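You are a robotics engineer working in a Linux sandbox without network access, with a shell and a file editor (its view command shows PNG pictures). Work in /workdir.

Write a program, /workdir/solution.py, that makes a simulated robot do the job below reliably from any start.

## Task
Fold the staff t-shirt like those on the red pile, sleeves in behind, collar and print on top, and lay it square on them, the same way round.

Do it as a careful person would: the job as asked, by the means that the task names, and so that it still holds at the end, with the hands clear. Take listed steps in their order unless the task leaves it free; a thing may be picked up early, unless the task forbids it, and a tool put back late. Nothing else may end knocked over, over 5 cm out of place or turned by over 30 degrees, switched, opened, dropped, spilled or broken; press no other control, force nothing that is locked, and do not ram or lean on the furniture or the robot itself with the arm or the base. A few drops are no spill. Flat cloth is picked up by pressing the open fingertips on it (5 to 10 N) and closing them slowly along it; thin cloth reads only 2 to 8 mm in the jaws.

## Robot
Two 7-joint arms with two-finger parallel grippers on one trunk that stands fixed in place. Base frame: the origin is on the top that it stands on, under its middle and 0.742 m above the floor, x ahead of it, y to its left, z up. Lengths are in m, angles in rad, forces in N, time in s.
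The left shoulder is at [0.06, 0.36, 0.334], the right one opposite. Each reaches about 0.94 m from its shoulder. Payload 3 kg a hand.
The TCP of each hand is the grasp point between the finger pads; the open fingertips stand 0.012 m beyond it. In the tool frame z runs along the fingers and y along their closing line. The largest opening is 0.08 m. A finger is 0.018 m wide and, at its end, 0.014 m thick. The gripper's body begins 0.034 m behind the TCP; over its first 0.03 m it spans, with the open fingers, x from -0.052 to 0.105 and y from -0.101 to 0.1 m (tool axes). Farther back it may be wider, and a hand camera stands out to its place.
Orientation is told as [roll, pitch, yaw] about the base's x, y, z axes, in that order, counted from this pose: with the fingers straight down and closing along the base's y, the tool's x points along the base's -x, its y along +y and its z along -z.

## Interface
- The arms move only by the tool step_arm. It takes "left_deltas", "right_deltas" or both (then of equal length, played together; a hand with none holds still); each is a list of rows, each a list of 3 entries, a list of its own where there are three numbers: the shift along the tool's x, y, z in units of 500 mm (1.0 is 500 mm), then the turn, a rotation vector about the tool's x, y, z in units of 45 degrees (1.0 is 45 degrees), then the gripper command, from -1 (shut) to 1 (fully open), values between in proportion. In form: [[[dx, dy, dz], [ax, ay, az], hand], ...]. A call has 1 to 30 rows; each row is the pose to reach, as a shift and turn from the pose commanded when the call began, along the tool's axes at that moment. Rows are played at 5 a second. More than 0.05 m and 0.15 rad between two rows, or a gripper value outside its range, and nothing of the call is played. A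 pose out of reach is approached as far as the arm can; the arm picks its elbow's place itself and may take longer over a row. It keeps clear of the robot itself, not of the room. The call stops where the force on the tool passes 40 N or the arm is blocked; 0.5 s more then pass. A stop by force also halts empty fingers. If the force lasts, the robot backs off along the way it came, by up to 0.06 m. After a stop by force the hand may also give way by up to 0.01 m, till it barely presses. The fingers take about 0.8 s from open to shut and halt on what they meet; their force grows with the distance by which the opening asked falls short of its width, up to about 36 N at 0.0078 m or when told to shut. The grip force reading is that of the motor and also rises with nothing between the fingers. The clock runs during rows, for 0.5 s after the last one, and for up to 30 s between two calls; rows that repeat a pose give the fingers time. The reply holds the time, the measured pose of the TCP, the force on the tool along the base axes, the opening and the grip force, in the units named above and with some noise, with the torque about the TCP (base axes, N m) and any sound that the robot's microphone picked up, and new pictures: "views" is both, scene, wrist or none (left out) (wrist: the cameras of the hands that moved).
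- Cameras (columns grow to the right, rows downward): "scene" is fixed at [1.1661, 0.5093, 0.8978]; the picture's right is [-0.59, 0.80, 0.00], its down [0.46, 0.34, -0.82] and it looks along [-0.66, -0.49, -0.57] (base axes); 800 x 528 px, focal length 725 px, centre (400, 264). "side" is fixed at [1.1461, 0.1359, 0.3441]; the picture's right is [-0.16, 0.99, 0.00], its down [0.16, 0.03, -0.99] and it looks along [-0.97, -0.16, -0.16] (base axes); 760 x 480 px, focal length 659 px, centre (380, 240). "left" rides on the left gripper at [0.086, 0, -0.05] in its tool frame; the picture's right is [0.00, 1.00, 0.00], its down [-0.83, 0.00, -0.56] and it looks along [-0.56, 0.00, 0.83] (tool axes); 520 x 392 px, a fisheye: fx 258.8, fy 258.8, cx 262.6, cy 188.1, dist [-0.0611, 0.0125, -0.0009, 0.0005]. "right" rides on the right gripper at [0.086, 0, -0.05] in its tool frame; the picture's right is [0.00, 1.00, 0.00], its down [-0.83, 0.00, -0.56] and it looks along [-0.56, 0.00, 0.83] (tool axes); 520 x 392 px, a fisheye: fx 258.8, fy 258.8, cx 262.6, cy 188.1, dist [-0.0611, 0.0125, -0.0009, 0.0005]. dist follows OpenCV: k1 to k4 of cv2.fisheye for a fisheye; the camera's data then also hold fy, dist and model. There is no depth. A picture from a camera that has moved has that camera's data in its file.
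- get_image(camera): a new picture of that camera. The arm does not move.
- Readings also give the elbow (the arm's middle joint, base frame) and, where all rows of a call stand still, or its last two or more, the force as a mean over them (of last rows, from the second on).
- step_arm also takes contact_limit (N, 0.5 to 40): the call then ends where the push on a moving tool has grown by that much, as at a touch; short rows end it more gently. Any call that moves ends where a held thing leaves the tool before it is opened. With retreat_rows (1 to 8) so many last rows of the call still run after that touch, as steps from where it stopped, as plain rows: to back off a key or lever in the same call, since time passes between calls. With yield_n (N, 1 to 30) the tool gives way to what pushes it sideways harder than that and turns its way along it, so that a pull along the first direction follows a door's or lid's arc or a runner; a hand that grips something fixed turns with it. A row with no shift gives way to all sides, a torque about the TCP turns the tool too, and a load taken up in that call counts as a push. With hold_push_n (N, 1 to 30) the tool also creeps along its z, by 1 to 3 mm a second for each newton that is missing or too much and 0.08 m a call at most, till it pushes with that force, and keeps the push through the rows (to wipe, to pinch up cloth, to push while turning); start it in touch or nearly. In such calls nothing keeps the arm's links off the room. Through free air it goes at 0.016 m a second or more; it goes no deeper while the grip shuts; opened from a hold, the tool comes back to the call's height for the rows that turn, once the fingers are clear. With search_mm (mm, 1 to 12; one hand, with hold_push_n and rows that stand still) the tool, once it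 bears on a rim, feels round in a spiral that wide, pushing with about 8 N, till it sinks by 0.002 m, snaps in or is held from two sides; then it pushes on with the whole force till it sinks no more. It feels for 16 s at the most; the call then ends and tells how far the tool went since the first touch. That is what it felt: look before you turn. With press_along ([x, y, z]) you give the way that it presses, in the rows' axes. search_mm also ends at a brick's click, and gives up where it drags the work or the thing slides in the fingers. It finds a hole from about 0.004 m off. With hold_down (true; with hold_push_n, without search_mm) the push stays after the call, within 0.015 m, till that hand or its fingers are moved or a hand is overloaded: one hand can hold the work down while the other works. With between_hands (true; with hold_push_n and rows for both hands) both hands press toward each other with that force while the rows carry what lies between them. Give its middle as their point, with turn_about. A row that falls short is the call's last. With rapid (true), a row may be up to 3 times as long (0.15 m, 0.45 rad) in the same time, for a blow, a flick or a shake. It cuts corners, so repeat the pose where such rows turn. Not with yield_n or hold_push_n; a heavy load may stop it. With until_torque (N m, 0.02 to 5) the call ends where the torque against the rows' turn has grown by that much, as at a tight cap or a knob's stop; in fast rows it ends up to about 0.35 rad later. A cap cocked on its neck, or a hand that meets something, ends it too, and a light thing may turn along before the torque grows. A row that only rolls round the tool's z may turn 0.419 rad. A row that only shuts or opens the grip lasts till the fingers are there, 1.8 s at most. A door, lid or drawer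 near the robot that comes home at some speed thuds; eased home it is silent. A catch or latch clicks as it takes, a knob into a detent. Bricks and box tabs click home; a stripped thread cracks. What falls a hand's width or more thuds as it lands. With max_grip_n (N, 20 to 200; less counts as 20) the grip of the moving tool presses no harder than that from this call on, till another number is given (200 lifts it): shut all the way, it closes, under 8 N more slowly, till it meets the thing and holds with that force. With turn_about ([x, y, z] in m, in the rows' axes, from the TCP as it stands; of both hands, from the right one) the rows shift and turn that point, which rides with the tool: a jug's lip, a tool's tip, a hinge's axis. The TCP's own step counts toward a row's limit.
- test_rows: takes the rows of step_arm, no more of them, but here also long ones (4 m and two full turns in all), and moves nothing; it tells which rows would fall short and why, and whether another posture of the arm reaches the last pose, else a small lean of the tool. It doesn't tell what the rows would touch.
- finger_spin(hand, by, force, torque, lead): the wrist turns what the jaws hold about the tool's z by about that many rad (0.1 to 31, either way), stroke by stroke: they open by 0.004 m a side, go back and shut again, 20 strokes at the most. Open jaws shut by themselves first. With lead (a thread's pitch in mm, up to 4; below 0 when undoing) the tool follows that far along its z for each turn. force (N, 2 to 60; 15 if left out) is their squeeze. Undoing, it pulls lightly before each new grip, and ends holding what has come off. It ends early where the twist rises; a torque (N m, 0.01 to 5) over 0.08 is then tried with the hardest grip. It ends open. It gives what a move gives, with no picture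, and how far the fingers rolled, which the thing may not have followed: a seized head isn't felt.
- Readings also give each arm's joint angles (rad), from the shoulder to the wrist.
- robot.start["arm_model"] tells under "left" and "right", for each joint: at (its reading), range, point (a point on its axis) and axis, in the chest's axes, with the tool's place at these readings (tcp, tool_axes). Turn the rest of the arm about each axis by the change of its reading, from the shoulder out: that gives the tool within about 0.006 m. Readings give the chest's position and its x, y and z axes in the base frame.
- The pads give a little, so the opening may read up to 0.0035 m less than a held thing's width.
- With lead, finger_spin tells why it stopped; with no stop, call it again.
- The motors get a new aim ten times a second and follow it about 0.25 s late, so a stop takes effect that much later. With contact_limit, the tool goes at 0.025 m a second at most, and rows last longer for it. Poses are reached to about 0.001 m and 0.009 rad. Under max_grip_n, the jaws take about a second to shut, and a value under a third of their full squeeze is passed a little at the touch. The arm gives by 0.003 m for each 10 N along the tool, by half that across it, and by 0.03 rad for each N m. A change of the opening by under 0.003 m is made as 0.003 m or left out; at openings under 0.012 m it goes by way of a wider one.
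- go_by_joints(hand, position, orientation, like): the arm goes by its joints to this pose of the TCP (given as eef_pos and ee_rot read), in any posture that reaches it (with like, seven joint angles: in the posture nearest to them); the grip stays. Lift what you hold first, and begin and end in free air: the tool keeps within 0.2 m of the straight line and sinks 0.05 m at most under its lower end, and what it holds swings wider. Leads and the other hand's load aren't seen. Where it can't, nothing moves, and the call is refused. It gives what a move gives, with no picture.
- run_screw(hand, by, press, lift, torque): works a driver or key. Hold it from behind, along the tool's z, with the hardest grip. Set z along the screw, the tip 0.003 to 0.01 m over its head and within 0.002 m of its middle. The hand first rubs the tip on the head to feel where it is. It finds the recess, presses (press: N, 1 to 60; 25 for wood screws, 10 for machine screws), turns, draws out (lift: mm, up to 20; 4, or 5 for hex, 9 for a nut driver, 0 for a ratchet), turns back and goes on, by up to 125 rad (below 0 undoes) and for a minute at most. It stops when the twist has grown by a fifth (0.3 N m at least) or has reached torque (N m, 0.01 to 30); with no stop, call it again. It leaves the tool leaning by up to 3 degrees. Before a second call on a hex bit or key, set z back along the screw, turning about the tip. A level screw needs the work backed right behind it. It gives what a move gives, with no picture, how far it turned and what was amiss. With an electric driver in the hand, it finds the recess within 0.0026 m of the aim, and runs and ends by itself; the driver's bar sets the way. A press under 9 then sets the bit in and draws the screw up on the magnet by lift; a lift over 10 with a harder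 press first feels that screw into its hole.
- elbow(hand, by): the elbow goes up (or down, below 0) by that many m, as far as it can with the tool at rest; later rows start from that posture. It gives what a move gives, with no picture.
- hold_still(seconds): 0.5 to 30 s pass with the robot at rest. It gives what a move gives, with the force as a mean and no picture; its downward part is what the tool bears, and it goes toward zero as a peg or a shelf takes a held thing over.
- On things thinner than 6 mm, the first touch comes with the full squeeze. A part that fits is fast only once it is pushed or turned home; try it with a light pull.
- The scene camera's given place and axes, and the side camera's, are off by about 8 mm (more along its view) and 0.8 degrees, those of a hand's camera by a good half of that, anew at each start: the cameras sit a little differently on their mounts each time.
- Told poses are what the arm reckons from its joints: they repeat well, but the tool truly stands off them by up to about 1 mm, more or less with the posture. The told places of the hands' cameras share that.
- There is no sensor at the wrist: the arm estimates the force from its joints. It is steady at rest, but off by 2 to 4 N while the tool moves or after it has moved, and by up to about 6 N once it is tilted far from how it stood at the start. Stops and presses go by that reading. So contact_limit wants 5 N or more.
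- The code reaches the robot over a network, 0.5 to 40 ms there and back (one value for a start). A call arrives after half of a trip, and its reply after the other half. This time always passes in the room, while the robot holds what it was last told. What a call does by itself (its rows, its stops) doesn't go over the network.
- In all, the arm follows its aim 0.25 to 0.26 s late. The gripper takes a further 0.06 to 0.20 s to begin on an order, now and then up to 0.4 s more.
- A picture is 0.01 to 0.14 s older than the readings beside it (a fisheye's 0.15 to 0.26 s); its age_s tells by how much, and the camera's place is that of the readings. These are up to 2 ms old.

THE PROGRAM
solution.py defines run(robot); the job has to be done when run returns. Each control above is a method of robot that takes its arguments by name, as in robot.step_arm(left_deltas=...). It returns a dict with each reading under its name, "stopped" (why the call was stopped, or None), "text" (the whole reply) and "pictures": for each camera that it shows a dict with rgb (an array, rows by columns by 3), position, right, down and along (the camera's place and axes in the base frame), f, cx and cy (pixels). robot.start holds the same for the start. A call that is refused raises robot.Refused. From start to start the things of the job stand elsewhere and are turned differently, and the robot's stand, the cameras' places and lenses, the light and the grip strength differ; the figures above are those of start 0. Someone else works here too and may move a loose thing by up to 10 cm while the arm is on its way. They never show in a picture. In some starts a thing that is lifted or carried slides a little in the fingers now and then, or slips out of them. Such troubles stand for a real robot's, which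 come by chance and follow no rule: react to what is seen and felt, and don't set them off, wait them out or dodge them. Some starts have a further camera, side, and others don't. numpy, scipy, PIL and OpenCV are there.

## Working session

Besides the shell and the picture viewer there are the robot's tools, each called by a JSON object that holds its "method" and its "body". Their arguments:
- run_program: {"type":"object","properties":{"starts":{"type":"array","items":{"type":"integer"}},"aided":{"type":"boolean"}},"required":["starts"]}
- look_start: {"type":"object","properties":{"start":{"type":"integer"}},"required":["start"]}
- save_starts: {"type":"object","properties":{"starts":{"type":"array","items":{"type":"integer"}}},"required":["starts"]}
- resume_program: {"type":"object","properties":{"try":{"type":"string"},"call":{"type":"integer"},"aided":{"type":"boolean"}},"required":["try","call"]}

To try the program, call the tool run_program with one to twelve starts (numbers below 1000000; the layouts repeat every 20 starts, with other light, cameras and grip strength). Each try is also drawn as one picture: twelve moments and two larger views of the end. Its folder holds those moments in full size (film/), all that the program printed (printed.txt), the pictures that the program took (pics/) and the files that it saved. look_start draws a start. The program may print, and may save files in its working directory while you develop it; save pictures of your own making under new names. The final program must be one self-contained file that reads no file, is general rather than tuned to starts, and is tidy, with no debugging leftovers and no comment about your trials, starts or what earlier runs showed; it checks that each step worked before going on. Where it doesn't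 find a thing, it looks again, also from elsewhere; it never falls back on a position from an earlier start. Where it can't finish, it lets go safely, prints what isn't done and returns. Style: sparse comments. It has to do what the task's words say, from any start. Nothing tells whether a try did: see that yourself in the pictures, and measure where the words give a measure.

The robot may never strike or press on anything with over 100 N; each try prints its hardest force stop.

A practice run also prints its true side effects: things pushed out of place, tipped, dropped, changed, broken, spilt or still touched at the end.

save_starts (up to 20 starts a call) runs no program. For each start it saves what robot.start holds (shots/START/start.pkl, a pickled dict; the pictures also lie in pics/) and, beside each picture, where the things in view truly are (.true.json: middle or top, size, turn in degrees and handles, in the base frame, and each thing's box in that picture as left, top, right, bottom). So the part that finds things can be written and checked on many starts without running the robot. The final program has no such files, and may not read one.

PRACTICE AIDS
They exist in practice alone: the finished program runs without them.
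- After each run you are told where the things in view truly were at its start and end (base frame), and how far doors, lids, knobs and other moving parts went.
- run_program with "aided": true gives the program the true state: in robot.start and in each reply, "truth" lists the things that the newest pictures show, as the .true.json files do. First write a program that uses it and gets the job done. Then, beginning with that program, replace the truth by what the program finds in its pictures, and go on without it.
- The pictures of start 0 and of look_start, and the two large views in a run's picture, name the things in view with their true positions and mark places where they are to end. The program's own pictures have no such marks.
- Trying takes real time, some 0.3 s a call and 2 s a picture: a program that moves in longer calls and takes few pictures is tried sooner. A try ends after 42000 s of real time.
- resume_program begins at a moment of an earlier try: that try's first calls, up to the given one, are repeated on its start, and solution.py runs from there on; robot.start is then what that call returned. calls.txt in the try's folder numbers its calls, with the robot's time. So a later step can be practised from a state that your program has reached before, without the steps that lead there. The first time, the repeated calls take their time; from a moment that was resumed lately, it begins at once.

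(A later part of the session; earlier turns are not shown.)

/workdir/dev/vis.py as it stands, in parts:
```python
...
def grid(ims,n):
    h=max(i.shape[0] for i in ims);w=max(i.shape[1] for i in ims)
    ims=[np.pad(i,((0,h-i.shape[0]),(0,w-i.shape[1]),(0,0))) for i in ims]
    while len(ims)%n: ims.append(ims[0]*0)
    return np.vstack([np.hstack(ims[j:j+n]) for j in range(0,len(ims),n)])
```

View /workdir/v/a.jpg

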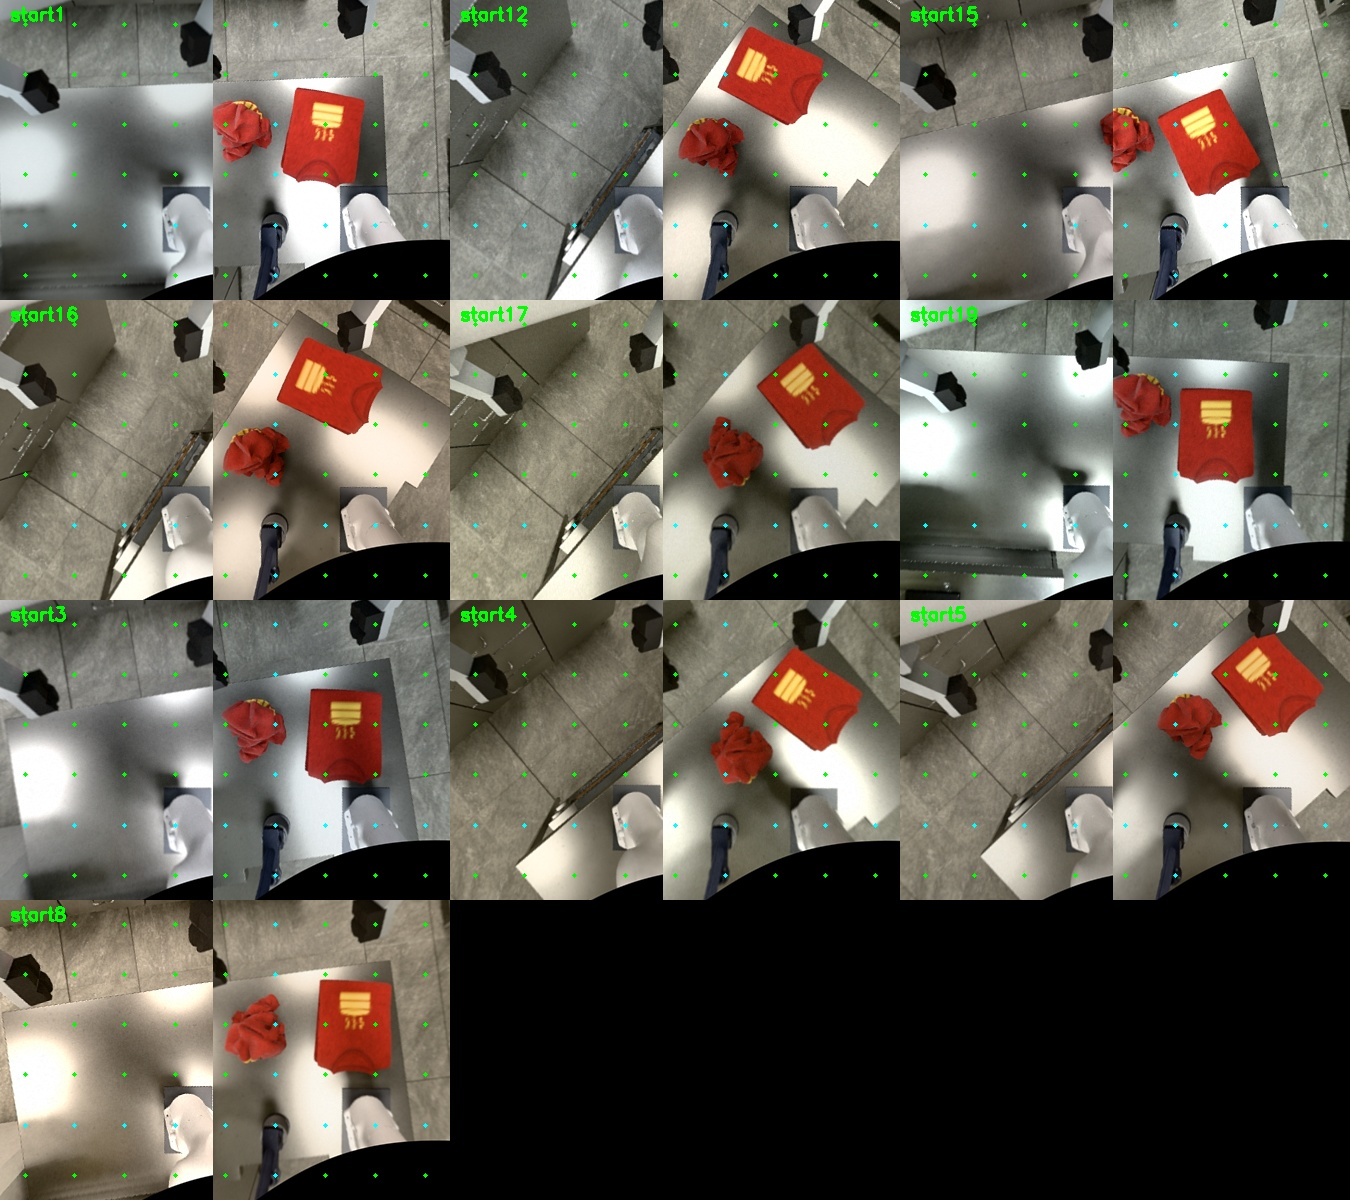

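```bash
cd /workdir
cat > dev/lib0.py <<'EOF'
import numpy as np, pickle, time, cv2
from scipy.spatial.transform import Rotation as Rot
R0=np.diag([-1.,1.,-1.])
HANDS=('left','right')
LOG=open('log.txt','w')
def log(*a):
    print(*[np.round(x,4).tolist() if isinstance(x,(np.ndarray,float)) else x for x in a],file=LOG,flush=True)
def rot(r,p,y): return Rot.from_euler('xyz',[r,p,y]).as_matrix()@R0
def unit(v):
    v=np.asarray(v,float); return v/np.linalg.norm(v)
def frame(z,y):
    z=unit(z); y=unit(np.asarray(y,float)-z*np.dot(y,z)); return np.stack([np.cross(y,z),y,z],1)
CAM=np.array([0.086,0,-0.05]); CAMR=np.array([[0,1,0],[-0.8268,0,-0.5625],[-0.5625,0,0.8268]]).T
def campose(pos,at,right):
    a=unit(np.subtract(at,pos)); r=unit(np.asarray(right,float)-a*np.dot(right,a)); C=np.stack([r,np.cross(a,r),a],1)
    R=Rot.from_matrix(C@CAMR.T).as_matrix(); return np.array(pos)-R@CAM,R
class B:
    def __init__(s,robot):
        s.r=robot; s.last=robot.start; s.p={};s.R={};s.n=0
        s.g={h:(1. if s.last[h+'_gripper_width']>0.07 else -1. if s.last[h+'_gripper_width']<0.03 else s.last[h+'_gripper_width']/0.04-1) for h in HANDS}
        for h in HANDS: s.sync(h)
    def pos(s,h): return np.array(s.last[h+'_eef_pos'])
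    def sync(s,h):
        s.p[h]=s.pos(h); s.R[h]=rot(*s.last[h+'_ee_rot'])
    def got(s,r,t0):
        s.last=r; s.n+=1
        extra=[l for l in r['text'].split('\n') if not l.startswith(('left_','right_','chest','time_s','left joints allow','right joints allow'))]
        log('#',s.n,'t',r['time_s'],'real',round(time.time()-t0,1),*[(h[0],r[h+'_eef_pos'],r[h+'_gripper_width'],r[h+'_force']) for h in HANDS],r['stopped'],extra)
        if r.get('truth'):
            for t in r['truth']:
                if t['name']=='staff t-shirt': log('   truth',t)
    def play(s,paths,**kw):
        n=max(len(v) for v in paths.values())
        paths={h:v+[v[-1]]*(n-len(v)) for h,v in paths.items()}
        views=kw.pop('views',None)
        for i in range(0,n,30):
            a=dict(kw)
            for h,v in paths.items():
                a[h+'_deltas']=[[(s.R[h].T@(p-s.p[h])/0.5).tolist(),(Rot.from_matrix(s.R[h].T@R).as_rotvec()/(np.pi/4)).tolist(),float(g)] for p,R,g in v[i:i+30]]
                s.p[h],s.R[h],s.g[h]=v[i:i+30][-1]
            if views and i+30>=n: a['views']=views
            t0=time.time(); s.got(s.r.step_arm(**a),t0)
            bad=s.last['stopped'] or 'out of reach' in s.last['text']
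            for h in paths:
                if bad or 'hold_push_n' in kw or np.linalg.norm(s.pos(h)-s.p[h])>0.006: s.sync(h)
            if bad: break
        return s.last
    def path(s,steps,v=0.04,w=0.12):
        cur={h:(s.p[h],s.R[h],s.g[h]) for h in HANDS if any(h in st for st in steps)}
        out={h:[] for h in cur}
        for st in steps:
            tg={}; n=st.get('n',1)
            for h in cur:
                t=list(st.get(h,()))+[None]*3
                tg[h]=tuple(c if x is None else (np.array(x,float) if i<2 else x) for i,(c,x) in enumerate(zip(cur[h],t)))
                n=max(n,int(np.ceil(np.linalg.norm(tg[h][0]-cur[h][0])/st.get('v',v))),int(np.ceil(Rot.from_matrix(cur[h][1].T@tg[h][1]).magnitude()/st.get('w',w))))
            for h in cur:
                p,R,g=cur[h]; rv=Rot.from_matrix(R.T@tg[h][1]).as_rotvec()
                out[h]+=[(p+(tg[h][0]-p)*k/n,R@Rot.from_rotvec(rv*k/n).as_matrix(),g+(tg[h][2]-g)*k/n) for k in range(1,n+1)]
            cur=tg
        return out
    def go(s,*steps,v=0.04,w=0.12,**kw):
        return s.play(s.path(steps,v,w),**kw)
    def joints(s,h,p,R,like=None):
        t0=time.time(); a={} if like is None else {'like':list(map(float,like))}
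        s.got(s.r.go_by_joints(hand=h,position=list(map(float,p)),orientation=Rot.from_matrix(R@R0).as_euler('xyz').tolist(),**a),t0); s.sync(h)
    def wait(s,t):
        t0=time.time(); s.got(s.r.hold_still(seconds=t),t0)
    def pic(s,c):
        r=s.r.get_image(camera=c); s.n+=1
        if r.get('truth'):
            for t in r['truth']:
                if t['name']=='staff t-shirt': log('   truth',t)
        return r['pictures'][c]
EOF
cat > dev/e1.py <<'EOF'
def run(robot):
    b=B(robot)
    log(robot.start['truth'])
    c=np.array(robot.start['truth'][0]['centre'])
    b.go(dict(left=((c[0],c[1],0.2),rot(0,0,0)),right=campose((0.42,-0.4,0.45),(0.36,0.2,0.4),(1,0,0))[:1]+(rot(0,0,0),)))
    b.go(dict(left=((c[0],c[1],0.09),)),v=0.02)
    b.go(dict(left=(None,None,-1),n=6),views='wrist')
    b.go(dict(left=((c[0],c[1],0.3),)),v=0.03,views='scene')
    b.go(dict(left=((c[0]+0.03,c[1],0.55),)),v=0.03,views='scene')
    b.pic('side')
    b.go(dict(left=((0.42,0.05,0.85),rot(0,-1.4,-0.7))),dict(n=5),v=0.03,views='scene')
    b.pic('side')
    b.wait(2)
    b.pic('side')
EOF
cat dev/lib0.py dev/e1.py > solution.py
```

```text
(no output)
```

{"method": "run_program", "body": {"starts": [0], "aided": true}}

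```text
start 0: the program ran to its end; ended at 28 s after 10 calls; force stops 0; side effects: staff shirt is still touched; picture: runs/004_start0/film.png
truly, at the start (base frame, m): staff t-shirt middle [0.36, 0.183, 0.042], its own corners (two of the hem, then the upper outer ends) [[0.391, 0.094, 0.003], [0.339, 0.189, 0.0], [0.502, 0.135, 0.01], [0.319, 0.101, -0.001]], the middle of its top edge [0.365, 0.297, 0.003], 12% lying open; folded staff t-shirt middle [0.401, -0.142, 0.028], turned 107.0 degrees; folded staff t-shirt middle [0.405, -0.135, 0.008], turned 104.0 degrees
truly, at the end (base frame, m): staff t-shirt middle [0.44, 0.036, 0.655], its own corners (two of the hem, then the upper outer ends) [[0.505, -0.028, 0.6], [0.524, -0.034, 0.616], [0.485, 0.096, 0.442], [0.447, -0.022, 0.469]], the middle of its top edge [0.397, 0.107, 0.487], 9% lying open; folded staff t-shirt middle [0.401, -0.142, 0.028], turned 107.0 degrees; folded staff t-shirt middle [0.405, -0.135, 0.008], turned 104.0 degrees
```

```bash
cd /workdir; d=$(ls -d runs/* | tail -1); cat $d/log.txt; ls $d/pics/*.png
```

```text
[{'name': 'staff t-shirt', 'centre': [0.36, 0.183, 0.042], 'corners': [[0.272, 0.227, 0.06], [0.313, 0.078, 0.001], [0.517, 0.154, 0.005], [0.404, 0.306, 0.008]], 'top_z': 0.142, 'own_corners': [[0.391, 0.094, 0.003], [0.339, 0.189, 0.0], [0.502, 0.135, 0.01], [0.319, 0.101, -0.001]], 'lies_open': 0.12, 'neck': [0.365, 0.297, 0.003]}, {'name': 'folded staff t-shirt', 'centre': [0.401, -0.142, 0.028], 'size': [0.286, 0.372, 0.02], 'yaw': 107.0, 'tilt': 0, 'foot_top_z': [0.018, 0.037]}, {'name': 'folded staff t-shirt', 'centre': [0.405, -0.135, 0.008], 'size': [0.286, 0.372, 0.02], 'yaw': 104.0, 'tilt': 0, 'foot_top_z': [-0.002, 0.018]}]
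# 1 t 2.3 real 1.5 ('l', [0.3599, 0.1827, 0.1999], 0.0799, [0.5, 0.4, -1.1]) ('r', [0.4107, -0.3146, 0.3993], 0.0799, [-0.9, 0.2, 0.7]) None []
   truth {'name': 'staff t-shirt', 'centre': [0.36, 0.183, 0.042], 'corners': [[0.272, 0.227, 0.06], [0.313, 0.078, 0.001], [0.517, 0.154, 0.005], [0.404, 0.306, 0.008]], 'top_z': 0.142, 'own_corners': [[0.391, 0.094, 0.003], [0.339, 0.189, 0.0], [0.502, 0.135, 0.01], [0.319, 0.101, -0.001]], 'lies_open': 0.12, 'neck': [0.365, 0.297, 0.003]}
# 2 t 4.1 real 8.5 ('l', [0.3601, 0.1827, 0.0904], 0.0799, [0.6, 0.8, 0.9]) ('r', [0.4106, -0.3146, 0.3993], 0.0799, [-0.9, 0.1, 0.8]) None []
   truth {'name': 'staff t-shirt', 'centre': [0.36, 0.182, 0.037], 'corners': [[0.271, 0.225, 0.055], [0.314, 0.076, 0.033], [0.517, 0.154, 0.005], [0.404, 0.306, 0.008]], 'top_z': 0.117, 'own_corners': [[0.392, 0.094, 0.003], [0.339, 0.189, 0.0], [0.502, 0.135, 0.01], [0.319, 0.101, -0.001]], 'lies_open': 0.12, 'neck': [0.365, 0.297, 0.003]}
# 3 t 16.4 real 123.3 ('l', [0.36, 0.1827, 0.0895], 0.0081, [0.3, -0.1, 0.6]) ('r', [0.4106, -0.3146, 0.3993], 0.0799, [-0.8, 0.1, 0.7]) None []
   truth {'name': 'staff t-shirt', 'centre': [0.361, 0.183, 0.037], 'corners': [[0.271, 0.227, 0.053], [0.313, 0.077, 0.001], [0.519, 0.156, 0.005], [0.438, 0.29, 0.0]], 'top_z': 0.116, 'own_corners': [[0.392, 0.094, 0.003], [0.339, 0.189, 0.0], [0.504, 0.136, 0.01], [0.319, 0.101, -0.001]], 'lies_open': 0.12, 'neck': [0.366, 0.298, 0.003]}
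# 4 t 18.6 real 26.2 ('l', [0.3601, 0.1834, 0.3004], 0.0081, [0.0, 0.2, -3.3]) ('r', [0.4107, -0.3146, 0.3993], 0.0799, [-0.7, -0.2, 1.0]) None []
   truth {'name': 'staff t-shirt', 'centre': [0.344, 0.186, 0.126], 'corners': [[0.226, 0.165, 0.006], [0.354, 0.069, 0.044], [0.472, 0.225, 0.007], [0.343, 0.3, 0.003]], 'top_z': 0.326, 'own_corners': [[0.372, 0.121, 0.033], [0.381, 0.151, 0.039], [0.472, 0.199, 0.01], [0.314, 0.097, -0.001]], 'lies_open': 0.11, 'neck': [0.313, 0.289, 0.002]}
# 5 t 20.9 real 25.9 ('l', [0.3903, 0.1838, 0.5505], 0.0081, [0.0, 0.8, -1.3]) ('r', [0.4106, -0.3146, 0.3993], 0.0799, [-0.8, -0.1, 1.0]) None []
   truth {'name': 'staff t-shirt', 'centre': [0.367, 0.188, 0.367], 'corners': [[0.232, 0.167, 0.224], [0.459, 0.114, 0.337], [0.427, 0.264, 0.185], [0.3, 0.261, 0.219]], 'top_z': 0.577, 'own_corners': [[0.408, 0.142, 0.28], [0.466, 0.154, 0.278], [0.4, 0.266, 0.172], [0.339, 0.12, 0.179]], 'lies_open': 0.1, 'neck': [0.304, 0.235, 0.225]}
   truth {'name': 'staff t-shirt', 'centre': [0.368, 0.188, 0.366], 'corners': [[0.243, 0.151, 0.227], [0.449, 0.109, 0.346], [0.428, 0.266, 0.184], [0.301, 0.263, 0.218]], 'top_z': 0.576, 'own_corners': [[0.41, 0.142, 0.279], [0.465, 0.154, 0.277], [0.401, 0.267, 0.172], [0.34, 0.12, 0.179]], 'lies_open': 0.1, 'neck': [0.306, 0.236, 0.223]}
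# 7 t 25.1 real 50.7 ('l', [0.4207, 0.0499, 0.8497], 0.0078, [0.5, 0.4, -0.2]) ('r', [0.4107, -0.3147, 0.3993], 0.0799, [-0.8, 0.0, 1.1]) None []
   truth {'name': 'staff t-shirt', 'centre': [0.441, 0.033, 0.655], 'corners': [[0.327, -0.011, 0.488], [0.482, -0.07, 0.688], [0.534, 0.098, 0.688], [0.412, 0.126, 0.479]], 'top_z': 0.888, 'own_corners': [[0.504, -0.032, 0.601], [0.524, -0.038, 0.617], [0.491, 0.089, 0.442], [0.449, -0.03, 0.47]], 'lies_open': 0.09, 'neck': [0.401, 0.1, 0.486]}
   truth {'name': 'staff t-shirt', 'centre': [0.441, 0.033, 0.655], 'corners': [[0.326, -0.012, 0.488], [0.483, -0.069, 0.688], [0.534, 0.098, 0.688], [0.411, 0.126, 0.479]], 'top_z': 0.888, 'own_corners': [[0.505, -0.032, 0.601], [0.524, -0.037, 0.617], [0.49, 0.09, 0.442], [0.448, -0.033, 0.471]], 'lies_open': 0.09, 'neck': [0.4, 0.1, 0.486]}
# 9 t 27.7 real 31.8 ('l', [0.4207, 0.0498, 0.8497], 0.0078, [0.5, 0.4, -0.3]) ('r', [0.4106, -0.3147, 0.3993], 0.0799, [-0.8, -0.2, 1.1]) None []
   truth {'name': 'staff t-shirt', 'centre': [0.44, 0.036, 0.655], 'corners': [[0.324, -0.009, 0.488], [0.483, -0.067, 0.686], [0.533, 0.1, 0.688], [0.408, 0.133, 0.481]], 'top_z': 0.888, 'own_corners': [[0.505, -0.028, 0.6], [0.524, -0.034, 0.616], [0.485, 0.096, 0.442], [0.447, -0.021, 0.469]], 'lies_open': 0.09, 'neck': [0.397, 0.107, 0.487]}
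   truth {'name': 'staff t-shirt', 'centre': [0.44, 0.036, 0.655], 'corners': [[0.324, -0.009, 0.488], [0.483, -0.067, 0.686], [0.533, 0.1, 0.688], [0.408, 0.133, 0.481]], 'top_z': 0.888, 'own_corners': [[0.505, -0.028, 0.6], [0.524, -0.034, 0.616], [0.485, 0.096, 0.442], [0.447, -0.022, 0.469]], 'lies_open': 0.09, 'neck': [0.397, 0.107, 0.487]}
runs/004_start0/pics/000_left.png
runs/004_start0/pics/000_right.png
runs/004_start0/pics/000_scene.png
runs/004_start0/pics/000_side.png
runs/004_start0/pics/003_left.png
runs/004_start0/pics/005_scene.png
runs/004_start0/pics/006_scene.png
runs/004_start0/pics/007_side.png
runs/004_start0/pics/008_scene.png
runs/004_start0/pics/009_side.png
runs/004_start0/pics/011_side.png
```

```bash
cd /workdir; cat > dev/mont.py <<'EOF'
import sys; sys.path.insert(0,'/workdir/dev')
from vis import *
# usage: mont.py ncols height files...
n=int(sys.argv[1]);H=int(sys.argv[2]);ims=[]
for f in sys.argv[3:]:
    im=cv2.imread(f); im=cv2.resize(im,(im.shape[1]*H//im.shape[0],H),interpolation=cv2.INTER_AREA if H<im.shape[0] else cv2.INTER_CUBIC)
    p=f.split('/'); cv2.putText(im,p[-3].split('_')[-1][5:]+' '+p[-1][:-4] if len(p)>2 else f,(4,14),0,0.5,(0,255,0),1); ims.append(im)
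cv2.imwrite('/workdir/v/a.jpg',grid(ims,n),[1,90])
EOF
d=runs/004_start0/pics; python3 dev/mont.py 2 480 $d/003_left.png $d/005_scene.png $d/006_scene.png $d/007_side.png
```

```text
(no output)
```

View /workdir/v/a.jpg

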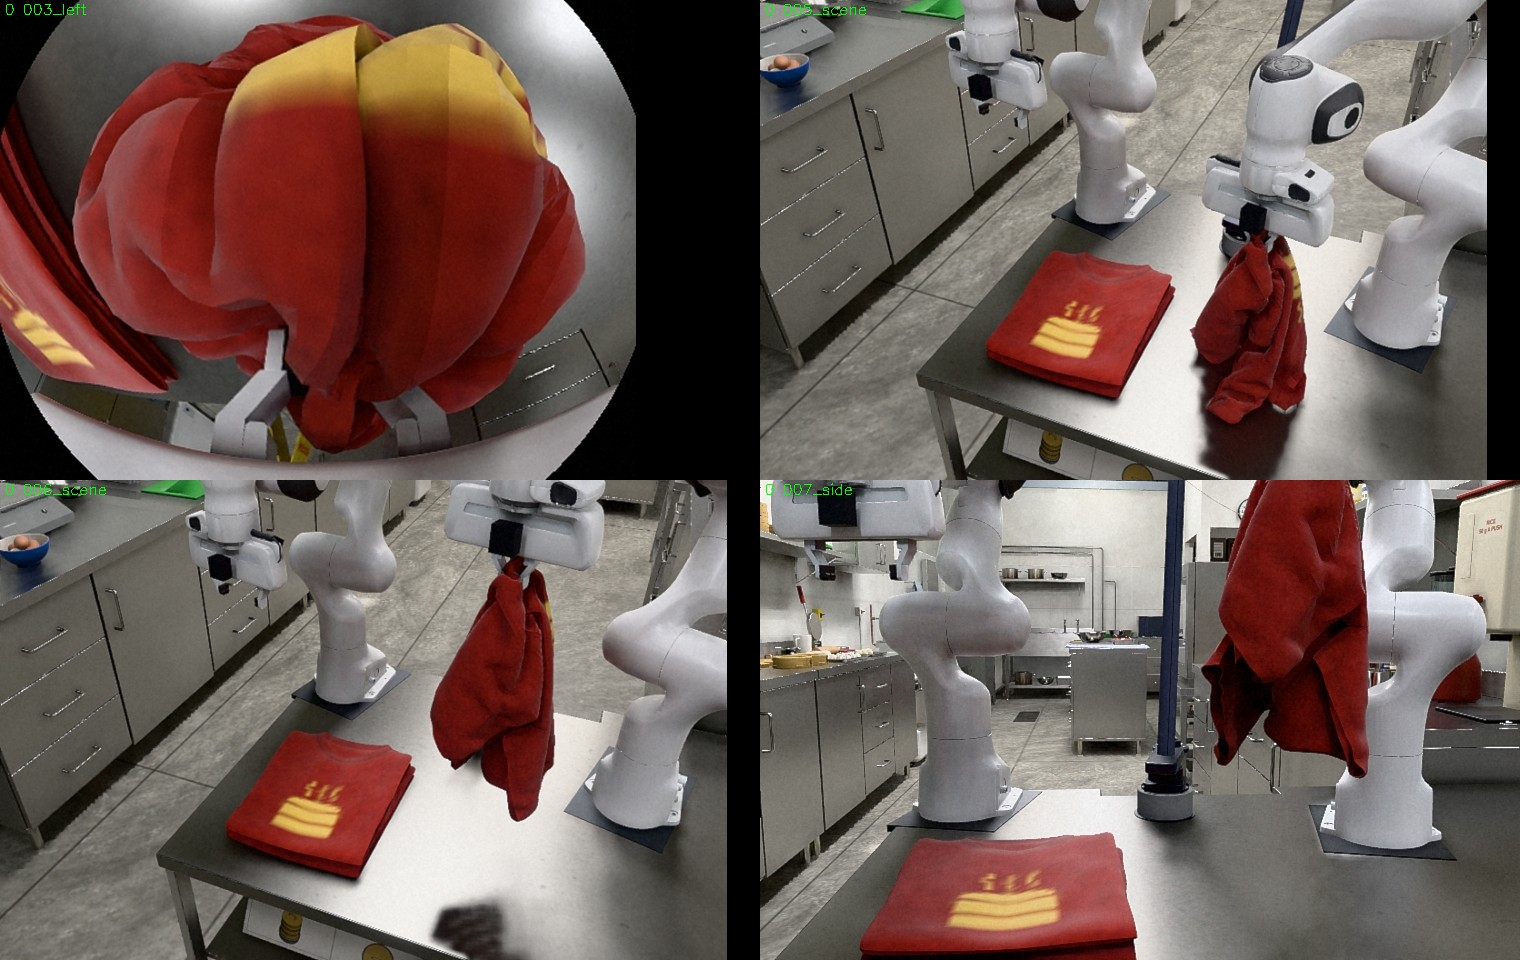

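```bash
cd /workdir; cat >> dev/lib0.py <<'EOF'
SH={'left':np.array([0.06,0.36,0.334]),'right':np.array([0.06,-0.36,0.334])}
UP=np.array([0,0,1.])
def azim(h,p): return np.arctan2(p[1]-SH[h][1],p[0]-SH[h][0])
def wrap(a,m=2*np.pi): return (a+m/2)%m-m/2
def shirt(r): return [t for t in r['truth'] if t['name']=='staff t-shirt'][0]
EOF
cat > dev/e2.py <<'EOF'
def run(robot):
    b=B(robot); T=shirt(robot.start); log('wall',time.time()%100000)
    var={360:0,405:1,424:2,495:3,333:4,300:5}[round(T['centre'][0]*1000)]
    zt=robot.start['truth'][2]['foot_top_z'][0]
    c=np.array(T['centre']); tip=np.array(T['corners'][2] if var in(0,5) else T['corners'][0])
    d=unit((tip-c)*[1,1,0]); p=tip-0.025*d; p[2]=zt
    h='right'; az=azim(h,p); yaw=az+wrap(np.arctan2(d[1],d[0])-az,np.pi)
    R=rot(0,0,yaw)
    b.go(dict(right=(p+0.25*UP,R,0.5),left=((0.45,0.62,0.4),rot(0,0,-1.4)))) 
    b.go(dict(right=(p+0.03*UP,)),views='wrist')
    b.go(dict(right=(p+0.0*UP,)),v=0.005,contact_limit=5)
    if var%3==0:
        b.go(dict(right=(),n=2),dict(right=(None,None,-1)),hold_push_n=7)
    elif var%3==1:
        b.go(dict(right=(b.p[h]+0.004*d,None,-1),n=8),dict(n=2))
    else:
        b.go(dict(right=(None,None,-1)))
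    b.go(dict(right=(p+0.1*UP,)),v=0.02,views='wrist')
    q=np.array([0.38,0.1,1.03])
    b.go(dict(right=((0.42,0.1,0.55),rot(0,0,azim(h,q)))),dict(right=(q,rot(0,-1.5,azim(h,q))),left=campose((0.45,0.62,0.55),(0.38,0.1,0.55),(1,0,0))),dict(n=5),v=0.045,w=0.14,views='both')
    log('wall',time.time()%100000)
EOF
cat dev/lib0.py dev/e2.py > solution.py
```

```text
(no output)
```

{"method": "run_program", "body": {"starts": [0,1,9,19,12,17], "aided": true}}

```text
start 0: the program ran to its end; ended at 20 s after 6 calls; force stops 0; side effects: staff shirt is still touched; picture: runs/005_start0/film.png
truly, at the start (base frame, m): staff t-shirt middle [0.36, 0.183, 0.042], its own corners (two of the hem, then the upper outer ends) [[0.391, 0.094, 0.003], [0.339, 0.189, 0.0], [0.502, 0.135, 0.01], [0.319, 0.101, -0.001]], the middle of its top edge [0.365, 0.297, 0.003], 12% lying open; folded staff t-shirt middle [0.401, -0.142, 0.028], turned 107.0 degrees; folded staff t-shirt middle [0.405, -0.135, 0.008], turned 104.0 degrees
truly, at the end (base frame, m): staff t-shirt middle [0.392, 0.116, 0.629], its own corners (two of the hem, then the upper outer ends) [[0.327, 0.15, 0.267], [0.391, 0.123, 0.482], [0.387, 0.099, 1.043], [0.454, 0.095, 0.374]], the middle of its top edge [0.38, 0.016, 0.721], 7% lying open

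start 1: the program ran to its end; ended at 25 s after 6 calls; force stops 0; side effects: staff shirt is still touched; picture: runs/005_start1/film.png
truly, at the start (base frame, m): staff t-shirt middle [0.405, 0.124, 0.038], its own corners (two of the hem, then the upper outer ends) [[0.393, 0.218, -0.001], [0.424, 0.114, -0.004], [0.276, 0.199, 0.006], [0.462, 0.196, -0.005]], the middle of its top edge [0.377, 0.013, -0.001], 12% lying open; folded staff t-shirt middle [0.348, -0.193, 0.024], turned 82.0 degrees; folded staff t-shirt middle [0.355, -0.188, 0.004], turned 79.0 degrees
truly, at the end (base frame, m): staff t-shirt middle [0.405, 0.124, 0.688], its own corners (two of the hem, then the upper outer ends) [[0.417, 0.188, 0.332], [0.38, 0.093, 0.546], [0.379, 0.101, 1.012], [0.374, 0.06, 0.437]], the middle of its top edge [0.345, 0.168, 0.776], 7% lying open

start 9: the program ran to its end; ended at 19 s after 6 calls; force stops 0; side effects: staff shirt is still touched; picture: runs/005_start9/film.png
truly, at the start (base frame, m): staff t-shirt middle [0.424, 0.104, 0.038], its own corners (two of the hem, then the upper outer ends) [[0.421, 0.198, -0.001], [0.442, 0.092, -0.004], [0.303, 0.192, 0.006], [0.488, 0.169, -0.004]], the middle of its top edge [0.384, -0.004, -0.001], 12% lying open; folded staff t-shirt middle [0.355, -0.214, 0.024], turned 81.0 degrees; folded staff t-shirt middle [0.361, -0.209, 0.004], turned 79.0 degrees
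truly, at the end (base frame, m): staff t-shirt middle [0.387, 0.112, 0.633], its own corners (two of the hem, then the upper outer ends) [[0.305, 0.13, 0.273], [0.402, 0.148, 0.492], [0.384, 0.098, 1.046], [0.399, 0.106, 0.376]], the middle of its top edge [0.443, 0.015, 0.723], 8% lying open

start 19: the program ran to its end; ended at 17 s after 6 calls; force stops 0; side effects: staff shirt is still touched; picture: runs/005_start19/film.png
truly, at the start (base frame, m): staff t-shirt middle [0.495, 0.132, 0.043], its own corners (two of the hem, then the upper outer ends) [[0.491, 0.227, 0.004], [0.514, 0.121, 0.001], [0.373, 0.218, 0.011], [0.558, 0.199, 0.0]], the middle of its top edge [0.458, 0.024, 0.004], 12% lying open; folded staff t-shirt middle [0.357, -0.151, 0.028], turned 90.0 degrees; folded staff t-shirt middle [0.362, -0.145, 0.009], turned 88.0 degrees
truly, at the end (base frame, m): staff t-shirt middle [0.403, 0.115, 0.683], its own corners (two of the hem, then the upper outer ends) [[0.446, 0.173, 0.324], [0.355, 0.081, 0.543], [0.382, 0.103, 1.008], [0.349, 0.074, 0.43]], the middle of its top edge [0.357, 0.189, 0.773], 7% lying open

start 12: the program ran to its end; ended at 19 s after 6 calls; force stops 0; side effects: staff shirt is still touched; picture: runs/005_start12/film.png
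truly, at the start (base frame, m): staff t-shirt middle [0.333, 0.055, 0.038], its own corners (two of the hem, then the upper outer ends) [[0.25, 0.102, -0.001], [0.353, 0.065, -0.004], [0.195, -0.002, 0.006], [0.31, 0.144, -0.005]], the middle of its top edge [0.405, -0.034, -0.001], 12% lying open; folded staff t-shirt middle [0.595, -0.189, 0.024], turned 155.0 degrees; folded staff t-shirt middle [0.592, -0.182, 0.004], turned 152.0 degrees
truly, at the end (base frame, m): staff t-shirt middle [0.406, 0.122, 0.691], its own corners (two of the hem, then the upper outer ends) [[0.422, 0.178, 0.33], [0.398, 0.076, 0.55], [0.382, 0.105, 1.012], [0.384, 0.056, 0.44]], the middle of its top edge [0.341, 0.16, 0.781], 7% lying open

start 17: the program ran to its end; ended at 18 s after 6 calls; force stops 0; side effects: staff shirt is still touched; picture: runs/005_start17/film.png
truly, at the start (base frame, m): staff t-shirt middle [0.3, -0.039, 0.036], its own corners (two of the hem, then the upper outer ends) [[0.377, -0.094, -0.003], [0.279, -0.046, -0.006], [0.443, 0.004, 0.004], [0.313, -0.129, -0.007]], the middle of its top edge [0.238, 0.057, -0.003], 12% lying open; folded staff t-shirt middle [0.515, -0.348, 0.021], turned 131.0 degrees; folded staff t-shirt middle [0.515, -0.34, 0.002], turned 129.0 degrees
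truly, at the end (base frame, m): staff t-shirt middle [0.383, 0.114, 0.633], its own corners (two of the hem, then the upper outer ends) [[0.309, 0.114, 0.274], [0.427, 0.082, 0.487], [0.38, 0.1, 1.046], [0.421, 0.112, 0.377]], the middle of its top edge [0.397, 0.008, 0.725], 7% lying open
```

```bash
cd /workdir; for d in runs/005*; do echo $d; grep -v truth $d/log.txt | sed "s/('l'.*('r'//" ; done
```

```text
runs/005_start0
wall 17750.7766
# 1 t 3.5 real 2.3 , [0.4928, 0.1588, 0.2475], 0.0592, [-0.3, 0.6, 0.2]) None []
# 2 t 5.4 real 10.6 , [0.4921, 0.1584, 0.0275], 0.0592, [-0.4, 0.2, 0.3]) None []
# 3 t 7.0 real 22.2 , [0.4934, 0.159, 0.0133], 0.0592, [-1.3, -0.6, 0.6]) stopped in row 5 (right hand): the force on the tool changed by as much as was asked; the commanded pose now lies on the row's line, as far along as the tool got ["stopped in row 5 (right hand): the force on the tool changed by as much as was asked; the commanded pose now lies on the row's line, as far along as the tool got"]
# 4 t 13.0 real 105.3 , [0.4931, 0.16, 0.0131], 0.0063, [-1.5, 0.8, 7.0]) None []
# 5 t 14.5 real 27.5 , [0.4919, 0.1573, 0.0928], 0.0063, [-1.8, -0.1, -0.7]) None []
# 6 t 20.5 real 86.2 , [0.3847, 0.1007, 1.0265], 0.0063, [0.8, -2.2, -0.7]) None []
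wall 18004.8308
runs/005_start1
wall 17750.7134
# 1 t 4.3 real 2.6 , [0.2811, 0.1742, 0.244], 0.0601, [1.3, -1.2, 0.5]) None []
# 2 t 6.0 real 6.5 , [0.2812, 0.1747, 0.0242], 0.0601, [0.3, -1.2, 0.8]) None []
# 3 t 7.6 real 18.5 , [0.2808, 0.1747, 0.0094], 0.0601, [0.0, -1.7, 3.3]) stopped in row 5 (right hand): the force on the tool changed by as much as was asked; the commanded pose now lies on the row's line, as far along as the tool got ["stopped in row 5 (right hand): the force on the tool changed by as much as was asked; the commanded pose now lies on the row's line, as far along as the tool got"]
# 4 t 16.2 real 117.7 , [0.2775, 0.1759, 0.0095], 0.0084, [1.7, -1.5, 2.8]) None []
# 5 t 18.5 real 36.6 , [0.28, 0.1748, 0.0931], 0.0059, [0.1, -1.1, -1.3]) None []
# 6 t 25.2 real 94.6 , [0.3831, 0.1011, 1.0294], 0.0057, [-1.4, 0.1, -0.4]) None []
wall 18027.1648
runs/005_start12
wall 17749.8693
# 1 t 4.5 real 2.9 , [0.2173, -0.0135, 0.2441], 0.0592, [0.8, -0.6, 1.1]) None []
# 2 t 6.2 real 6.3 , [0.217, -0.0139, 0.0245], 0.0592, [-1.1, 1.4, 0.1]) None []
# 3 t 7.7 real 17.8 , [0.2174, -0.0139, 0.0092], 0.0592, [-1.1, 0.0, 2.7]) stopped in row 5 (right hand): the force on the tool changed by as much as was asked; the commanded pose now lies on the row's line, as far along as the tool got ["stopped in row 5 (right hand): the force on the tool changed by as much as was asked; the commanded pose now lies on the row's line, as far along as the tool got"]
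# 4 t 11.5 real 58.1 , [0.2143, -0.0157, 0.0093], 0.0056, [-0.7, -0.1, 1.6]) None []
# 5 t 13.0 real 28.7 , [0.2171, -0.0142, 0.0939], 0.0056, [0.9, 0.4, -1.0]) None []
# 6 t 19.1 real 98.2 , [0.3819, 0.1021, 1.0293], 0.0056, [0.6, 0.1, 0.9]) None []
wall 17961.8524
runs/005_start17
wall 17750.1851
# 1 t 4.7 real 2.9 , [0.4215, 0.018, 0.2421], 0.0601, [-0.8, 1.7, -0.1]) None []
# 2 t 6.4 real 8.9 , [0.4216, 0.0182, 0.0222], 0.0601, [0.2, 0.4, 0.3]) None []
# 3 t 7.9 real 20.9 , [0.4218, 0.019, 0.0073], 0.0601, [0.1, 1.3, 1.3]) stopped in row 5 (right hand): the force on the tool changed by as much as was asked; the commanded pose now lies on the row's line, as far along as the tool got ["stopped in row 5 (right hand): the force on the tool changed by as much as was asked; the commanded pose now lies on the row's line, as far along as the tool got"]
# 4 t 10.7 real 44.3 , [0.4217, 0.0186, 0.0073], 0.0068, [-0.4, 2.2, 2.5]) None []
# 5 t 12.2 real 25.9 , [0.4209, 0.0175, 0.0912], 0.0068, [-1.9, 0.5, -1.3]) None []
# 6 t 18.1 real 79.4 , [0.3755, 0.1004, 1.0295], 0.0065, [2.6, -3.2, -1.2]) None []
wall 17932.4868
runs/005_start19
wall 17750.5746
# 1 t 3.5 real 2.2 , [0.3741, 0.1932, 0.2495], 0.06, [0.6, -0.4, -0.3]) None []
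# 2 t 5.4 real 7.9 , [0.3739, 0.1931, 0.0294], 0.06, [1.3, 0.3, -1.0]) None []
# 3 t 6.8 real 18.1 , [0.3746, 0.193, 0.0147], 0.06, [-0.4, 0.2, 3.4]) stopped in row 5 (right hand): the force on the tool changed by as much as was asked; the commanded pose now lies on the row's line, as far along as the tool got ["stopped in row 5 (right hand): the force on the tool changed by as much as was asked; the commanded pose now lies on the row's line, as far along as the tool got"]
# 4 t 9.3 real 37.0 , [0.375, 0.1939, 0.0143], 0.006, [0.4, -1.2, 5.5]) None []
# 5 t 10.8 real 25.6 , [0.3732, 0.1916, 0.0959], 0.006, [-0.4, 0.0, -1.2]) None []
# 6 t 16.8 real 90.8 , [0.3816, 0.0982, 1.0266], 0.006, [0.2, 0.1, -1.8]) None []
wall 17932.1859
runs/005_start9
wall 17749.5809
# 1 t 5.7 real 3.4 , [0.3051, 0.1672, 0.2444], 0.059, [0.0, -0.2, -0.2]) None []
# 2 t 7.4 real 9.0 , [0.3051, 0.1677, 0.0252], 0.059, [-0.9, 0.7, 0.3]) None []
# 3 t 8.9 real 20.4 , [0.3051, 0.1674, 0.0096], 0.059, [0.2, 1.0, 2.0]) stopped in row 5 (right hand): the force on the tool changed by as much as was asked; the commanded pose now lies on the row's line, as far along as the tool got ["stopped in row 5 (right hand): the force on the tool changed by as much as was asked; the commanded pose now lies on the row's line, as far along as the tool got"]
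# 4 t 11.4 real 39.4 , [0.305, 0.1675, 0.0097], 0.0064, [0.0, 0.4, 3.7]) None []
# 5 t 12.9 real 25.5 , [0.3055, 0.1667, 0.0945], 0.0064, [0.5, 0.0, -0.1]) None []
# 6 t 19.3 real 95.1 , [0.3809, 0.0974, 1.0295], 0.0062, [3.6, 0.4, -2.4]) None []
wall 17942.4362
```

```bash
cd /workdir
ls runs/005_start0/pics/*.png; python3 dev/mont.py 3 500 runs/005_start{0,1,9}/pics/00[5-9]_left.png runs/005_start{0,1,9}/pics/005_right.png
```

```text
runs/005_start0/pics/000_left.png
runs/005_start0/pics/000_right.png
runs/005_start0/pics/000_scene.png
runs/005_start0/pics/000_side.png
runs/005_start0/pics/002_right.png
runs/005_start0/pics/007_right.png
runs/005_start0/pics/008_left.png
runs/005_start0/pics/008_right.png
runs/005_start0/pics/008_scene.png[ WARN:0@0.033] global loadsave.cpp:275 findDecoder imread_('runs/005_start0/pics/005_right.png'): can't open/read file: check file path/integrity
Traceback (most recent call last):
  File "/workdir/dev/mont.py", line 6, in <module>
    im=cv2.imread(f); im=cv2.resize(im,(im.shape[1]*H//im.shape[0],H),interpolation=cv2.INTER_AREA if H<im.shape[0] else cv2.INTER_CUBIC)
                                        ^^^^^^^^
AttributeError: 'NoneType' object has no attribute 'shape'
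```

View /workdir/v/a.jpg

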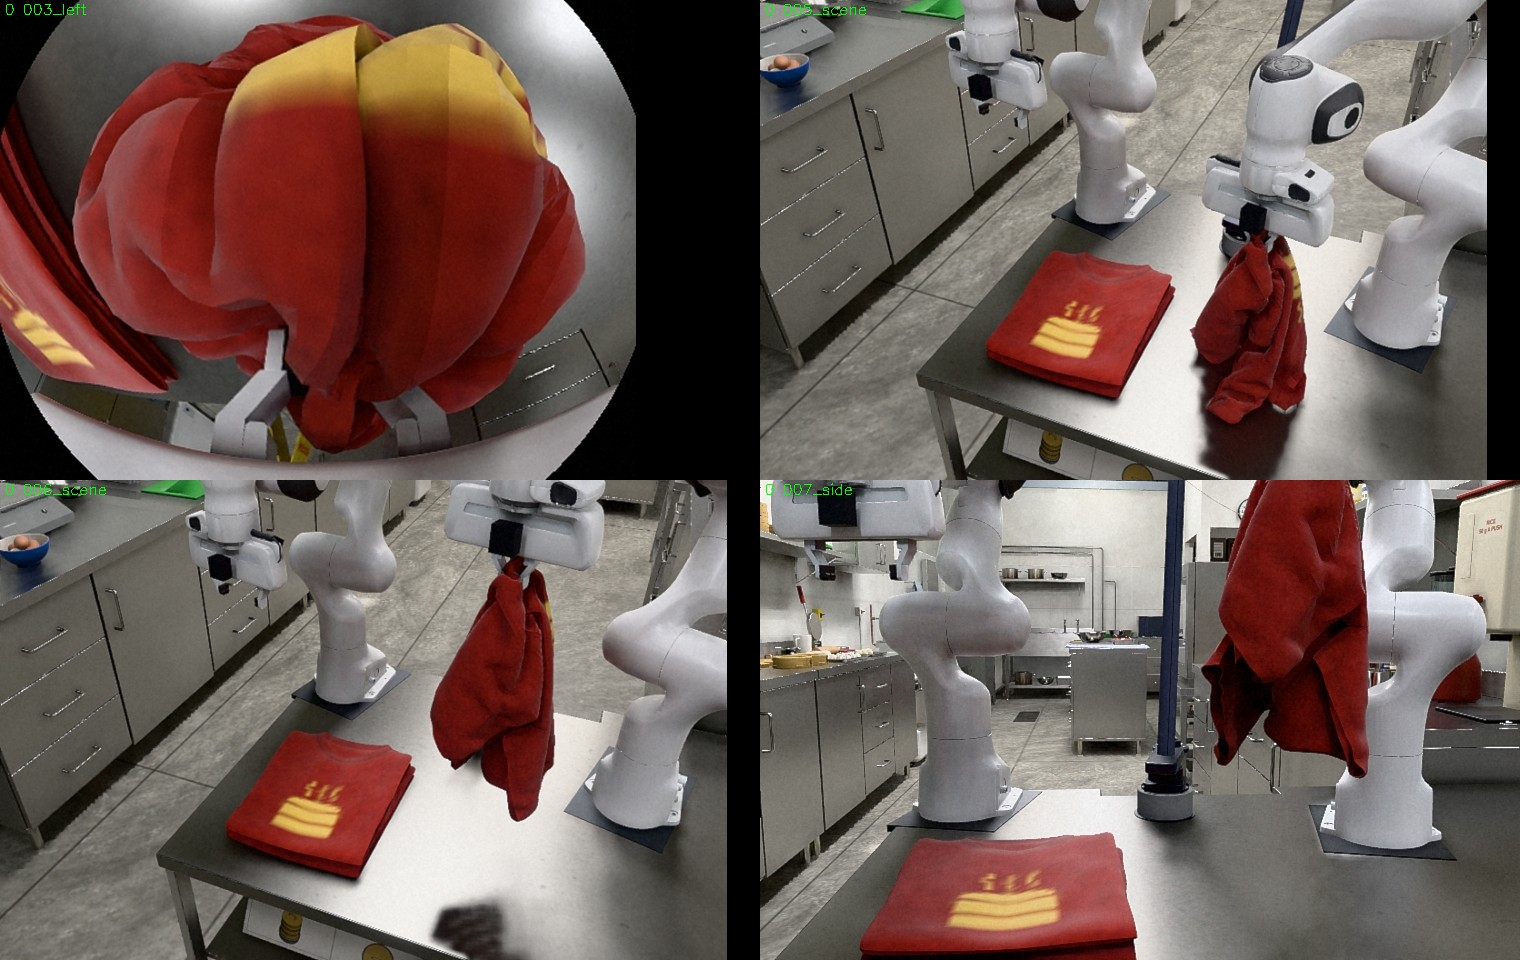

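```bash
cd /workdir; sed -i '2a import os\nif os.path.exists("/workdir/v/a.jpg"): os.remove("/workdir/v/a.jpg")' dev/mont.py; python3 dev/mont.py 3 400 runs/005_start{0,1,9}/pics/008_left.png runs/005_start{0,1}/pics/007_right.png runs/005_start17/pics/008_scene.png
```

```text
(no output)
```

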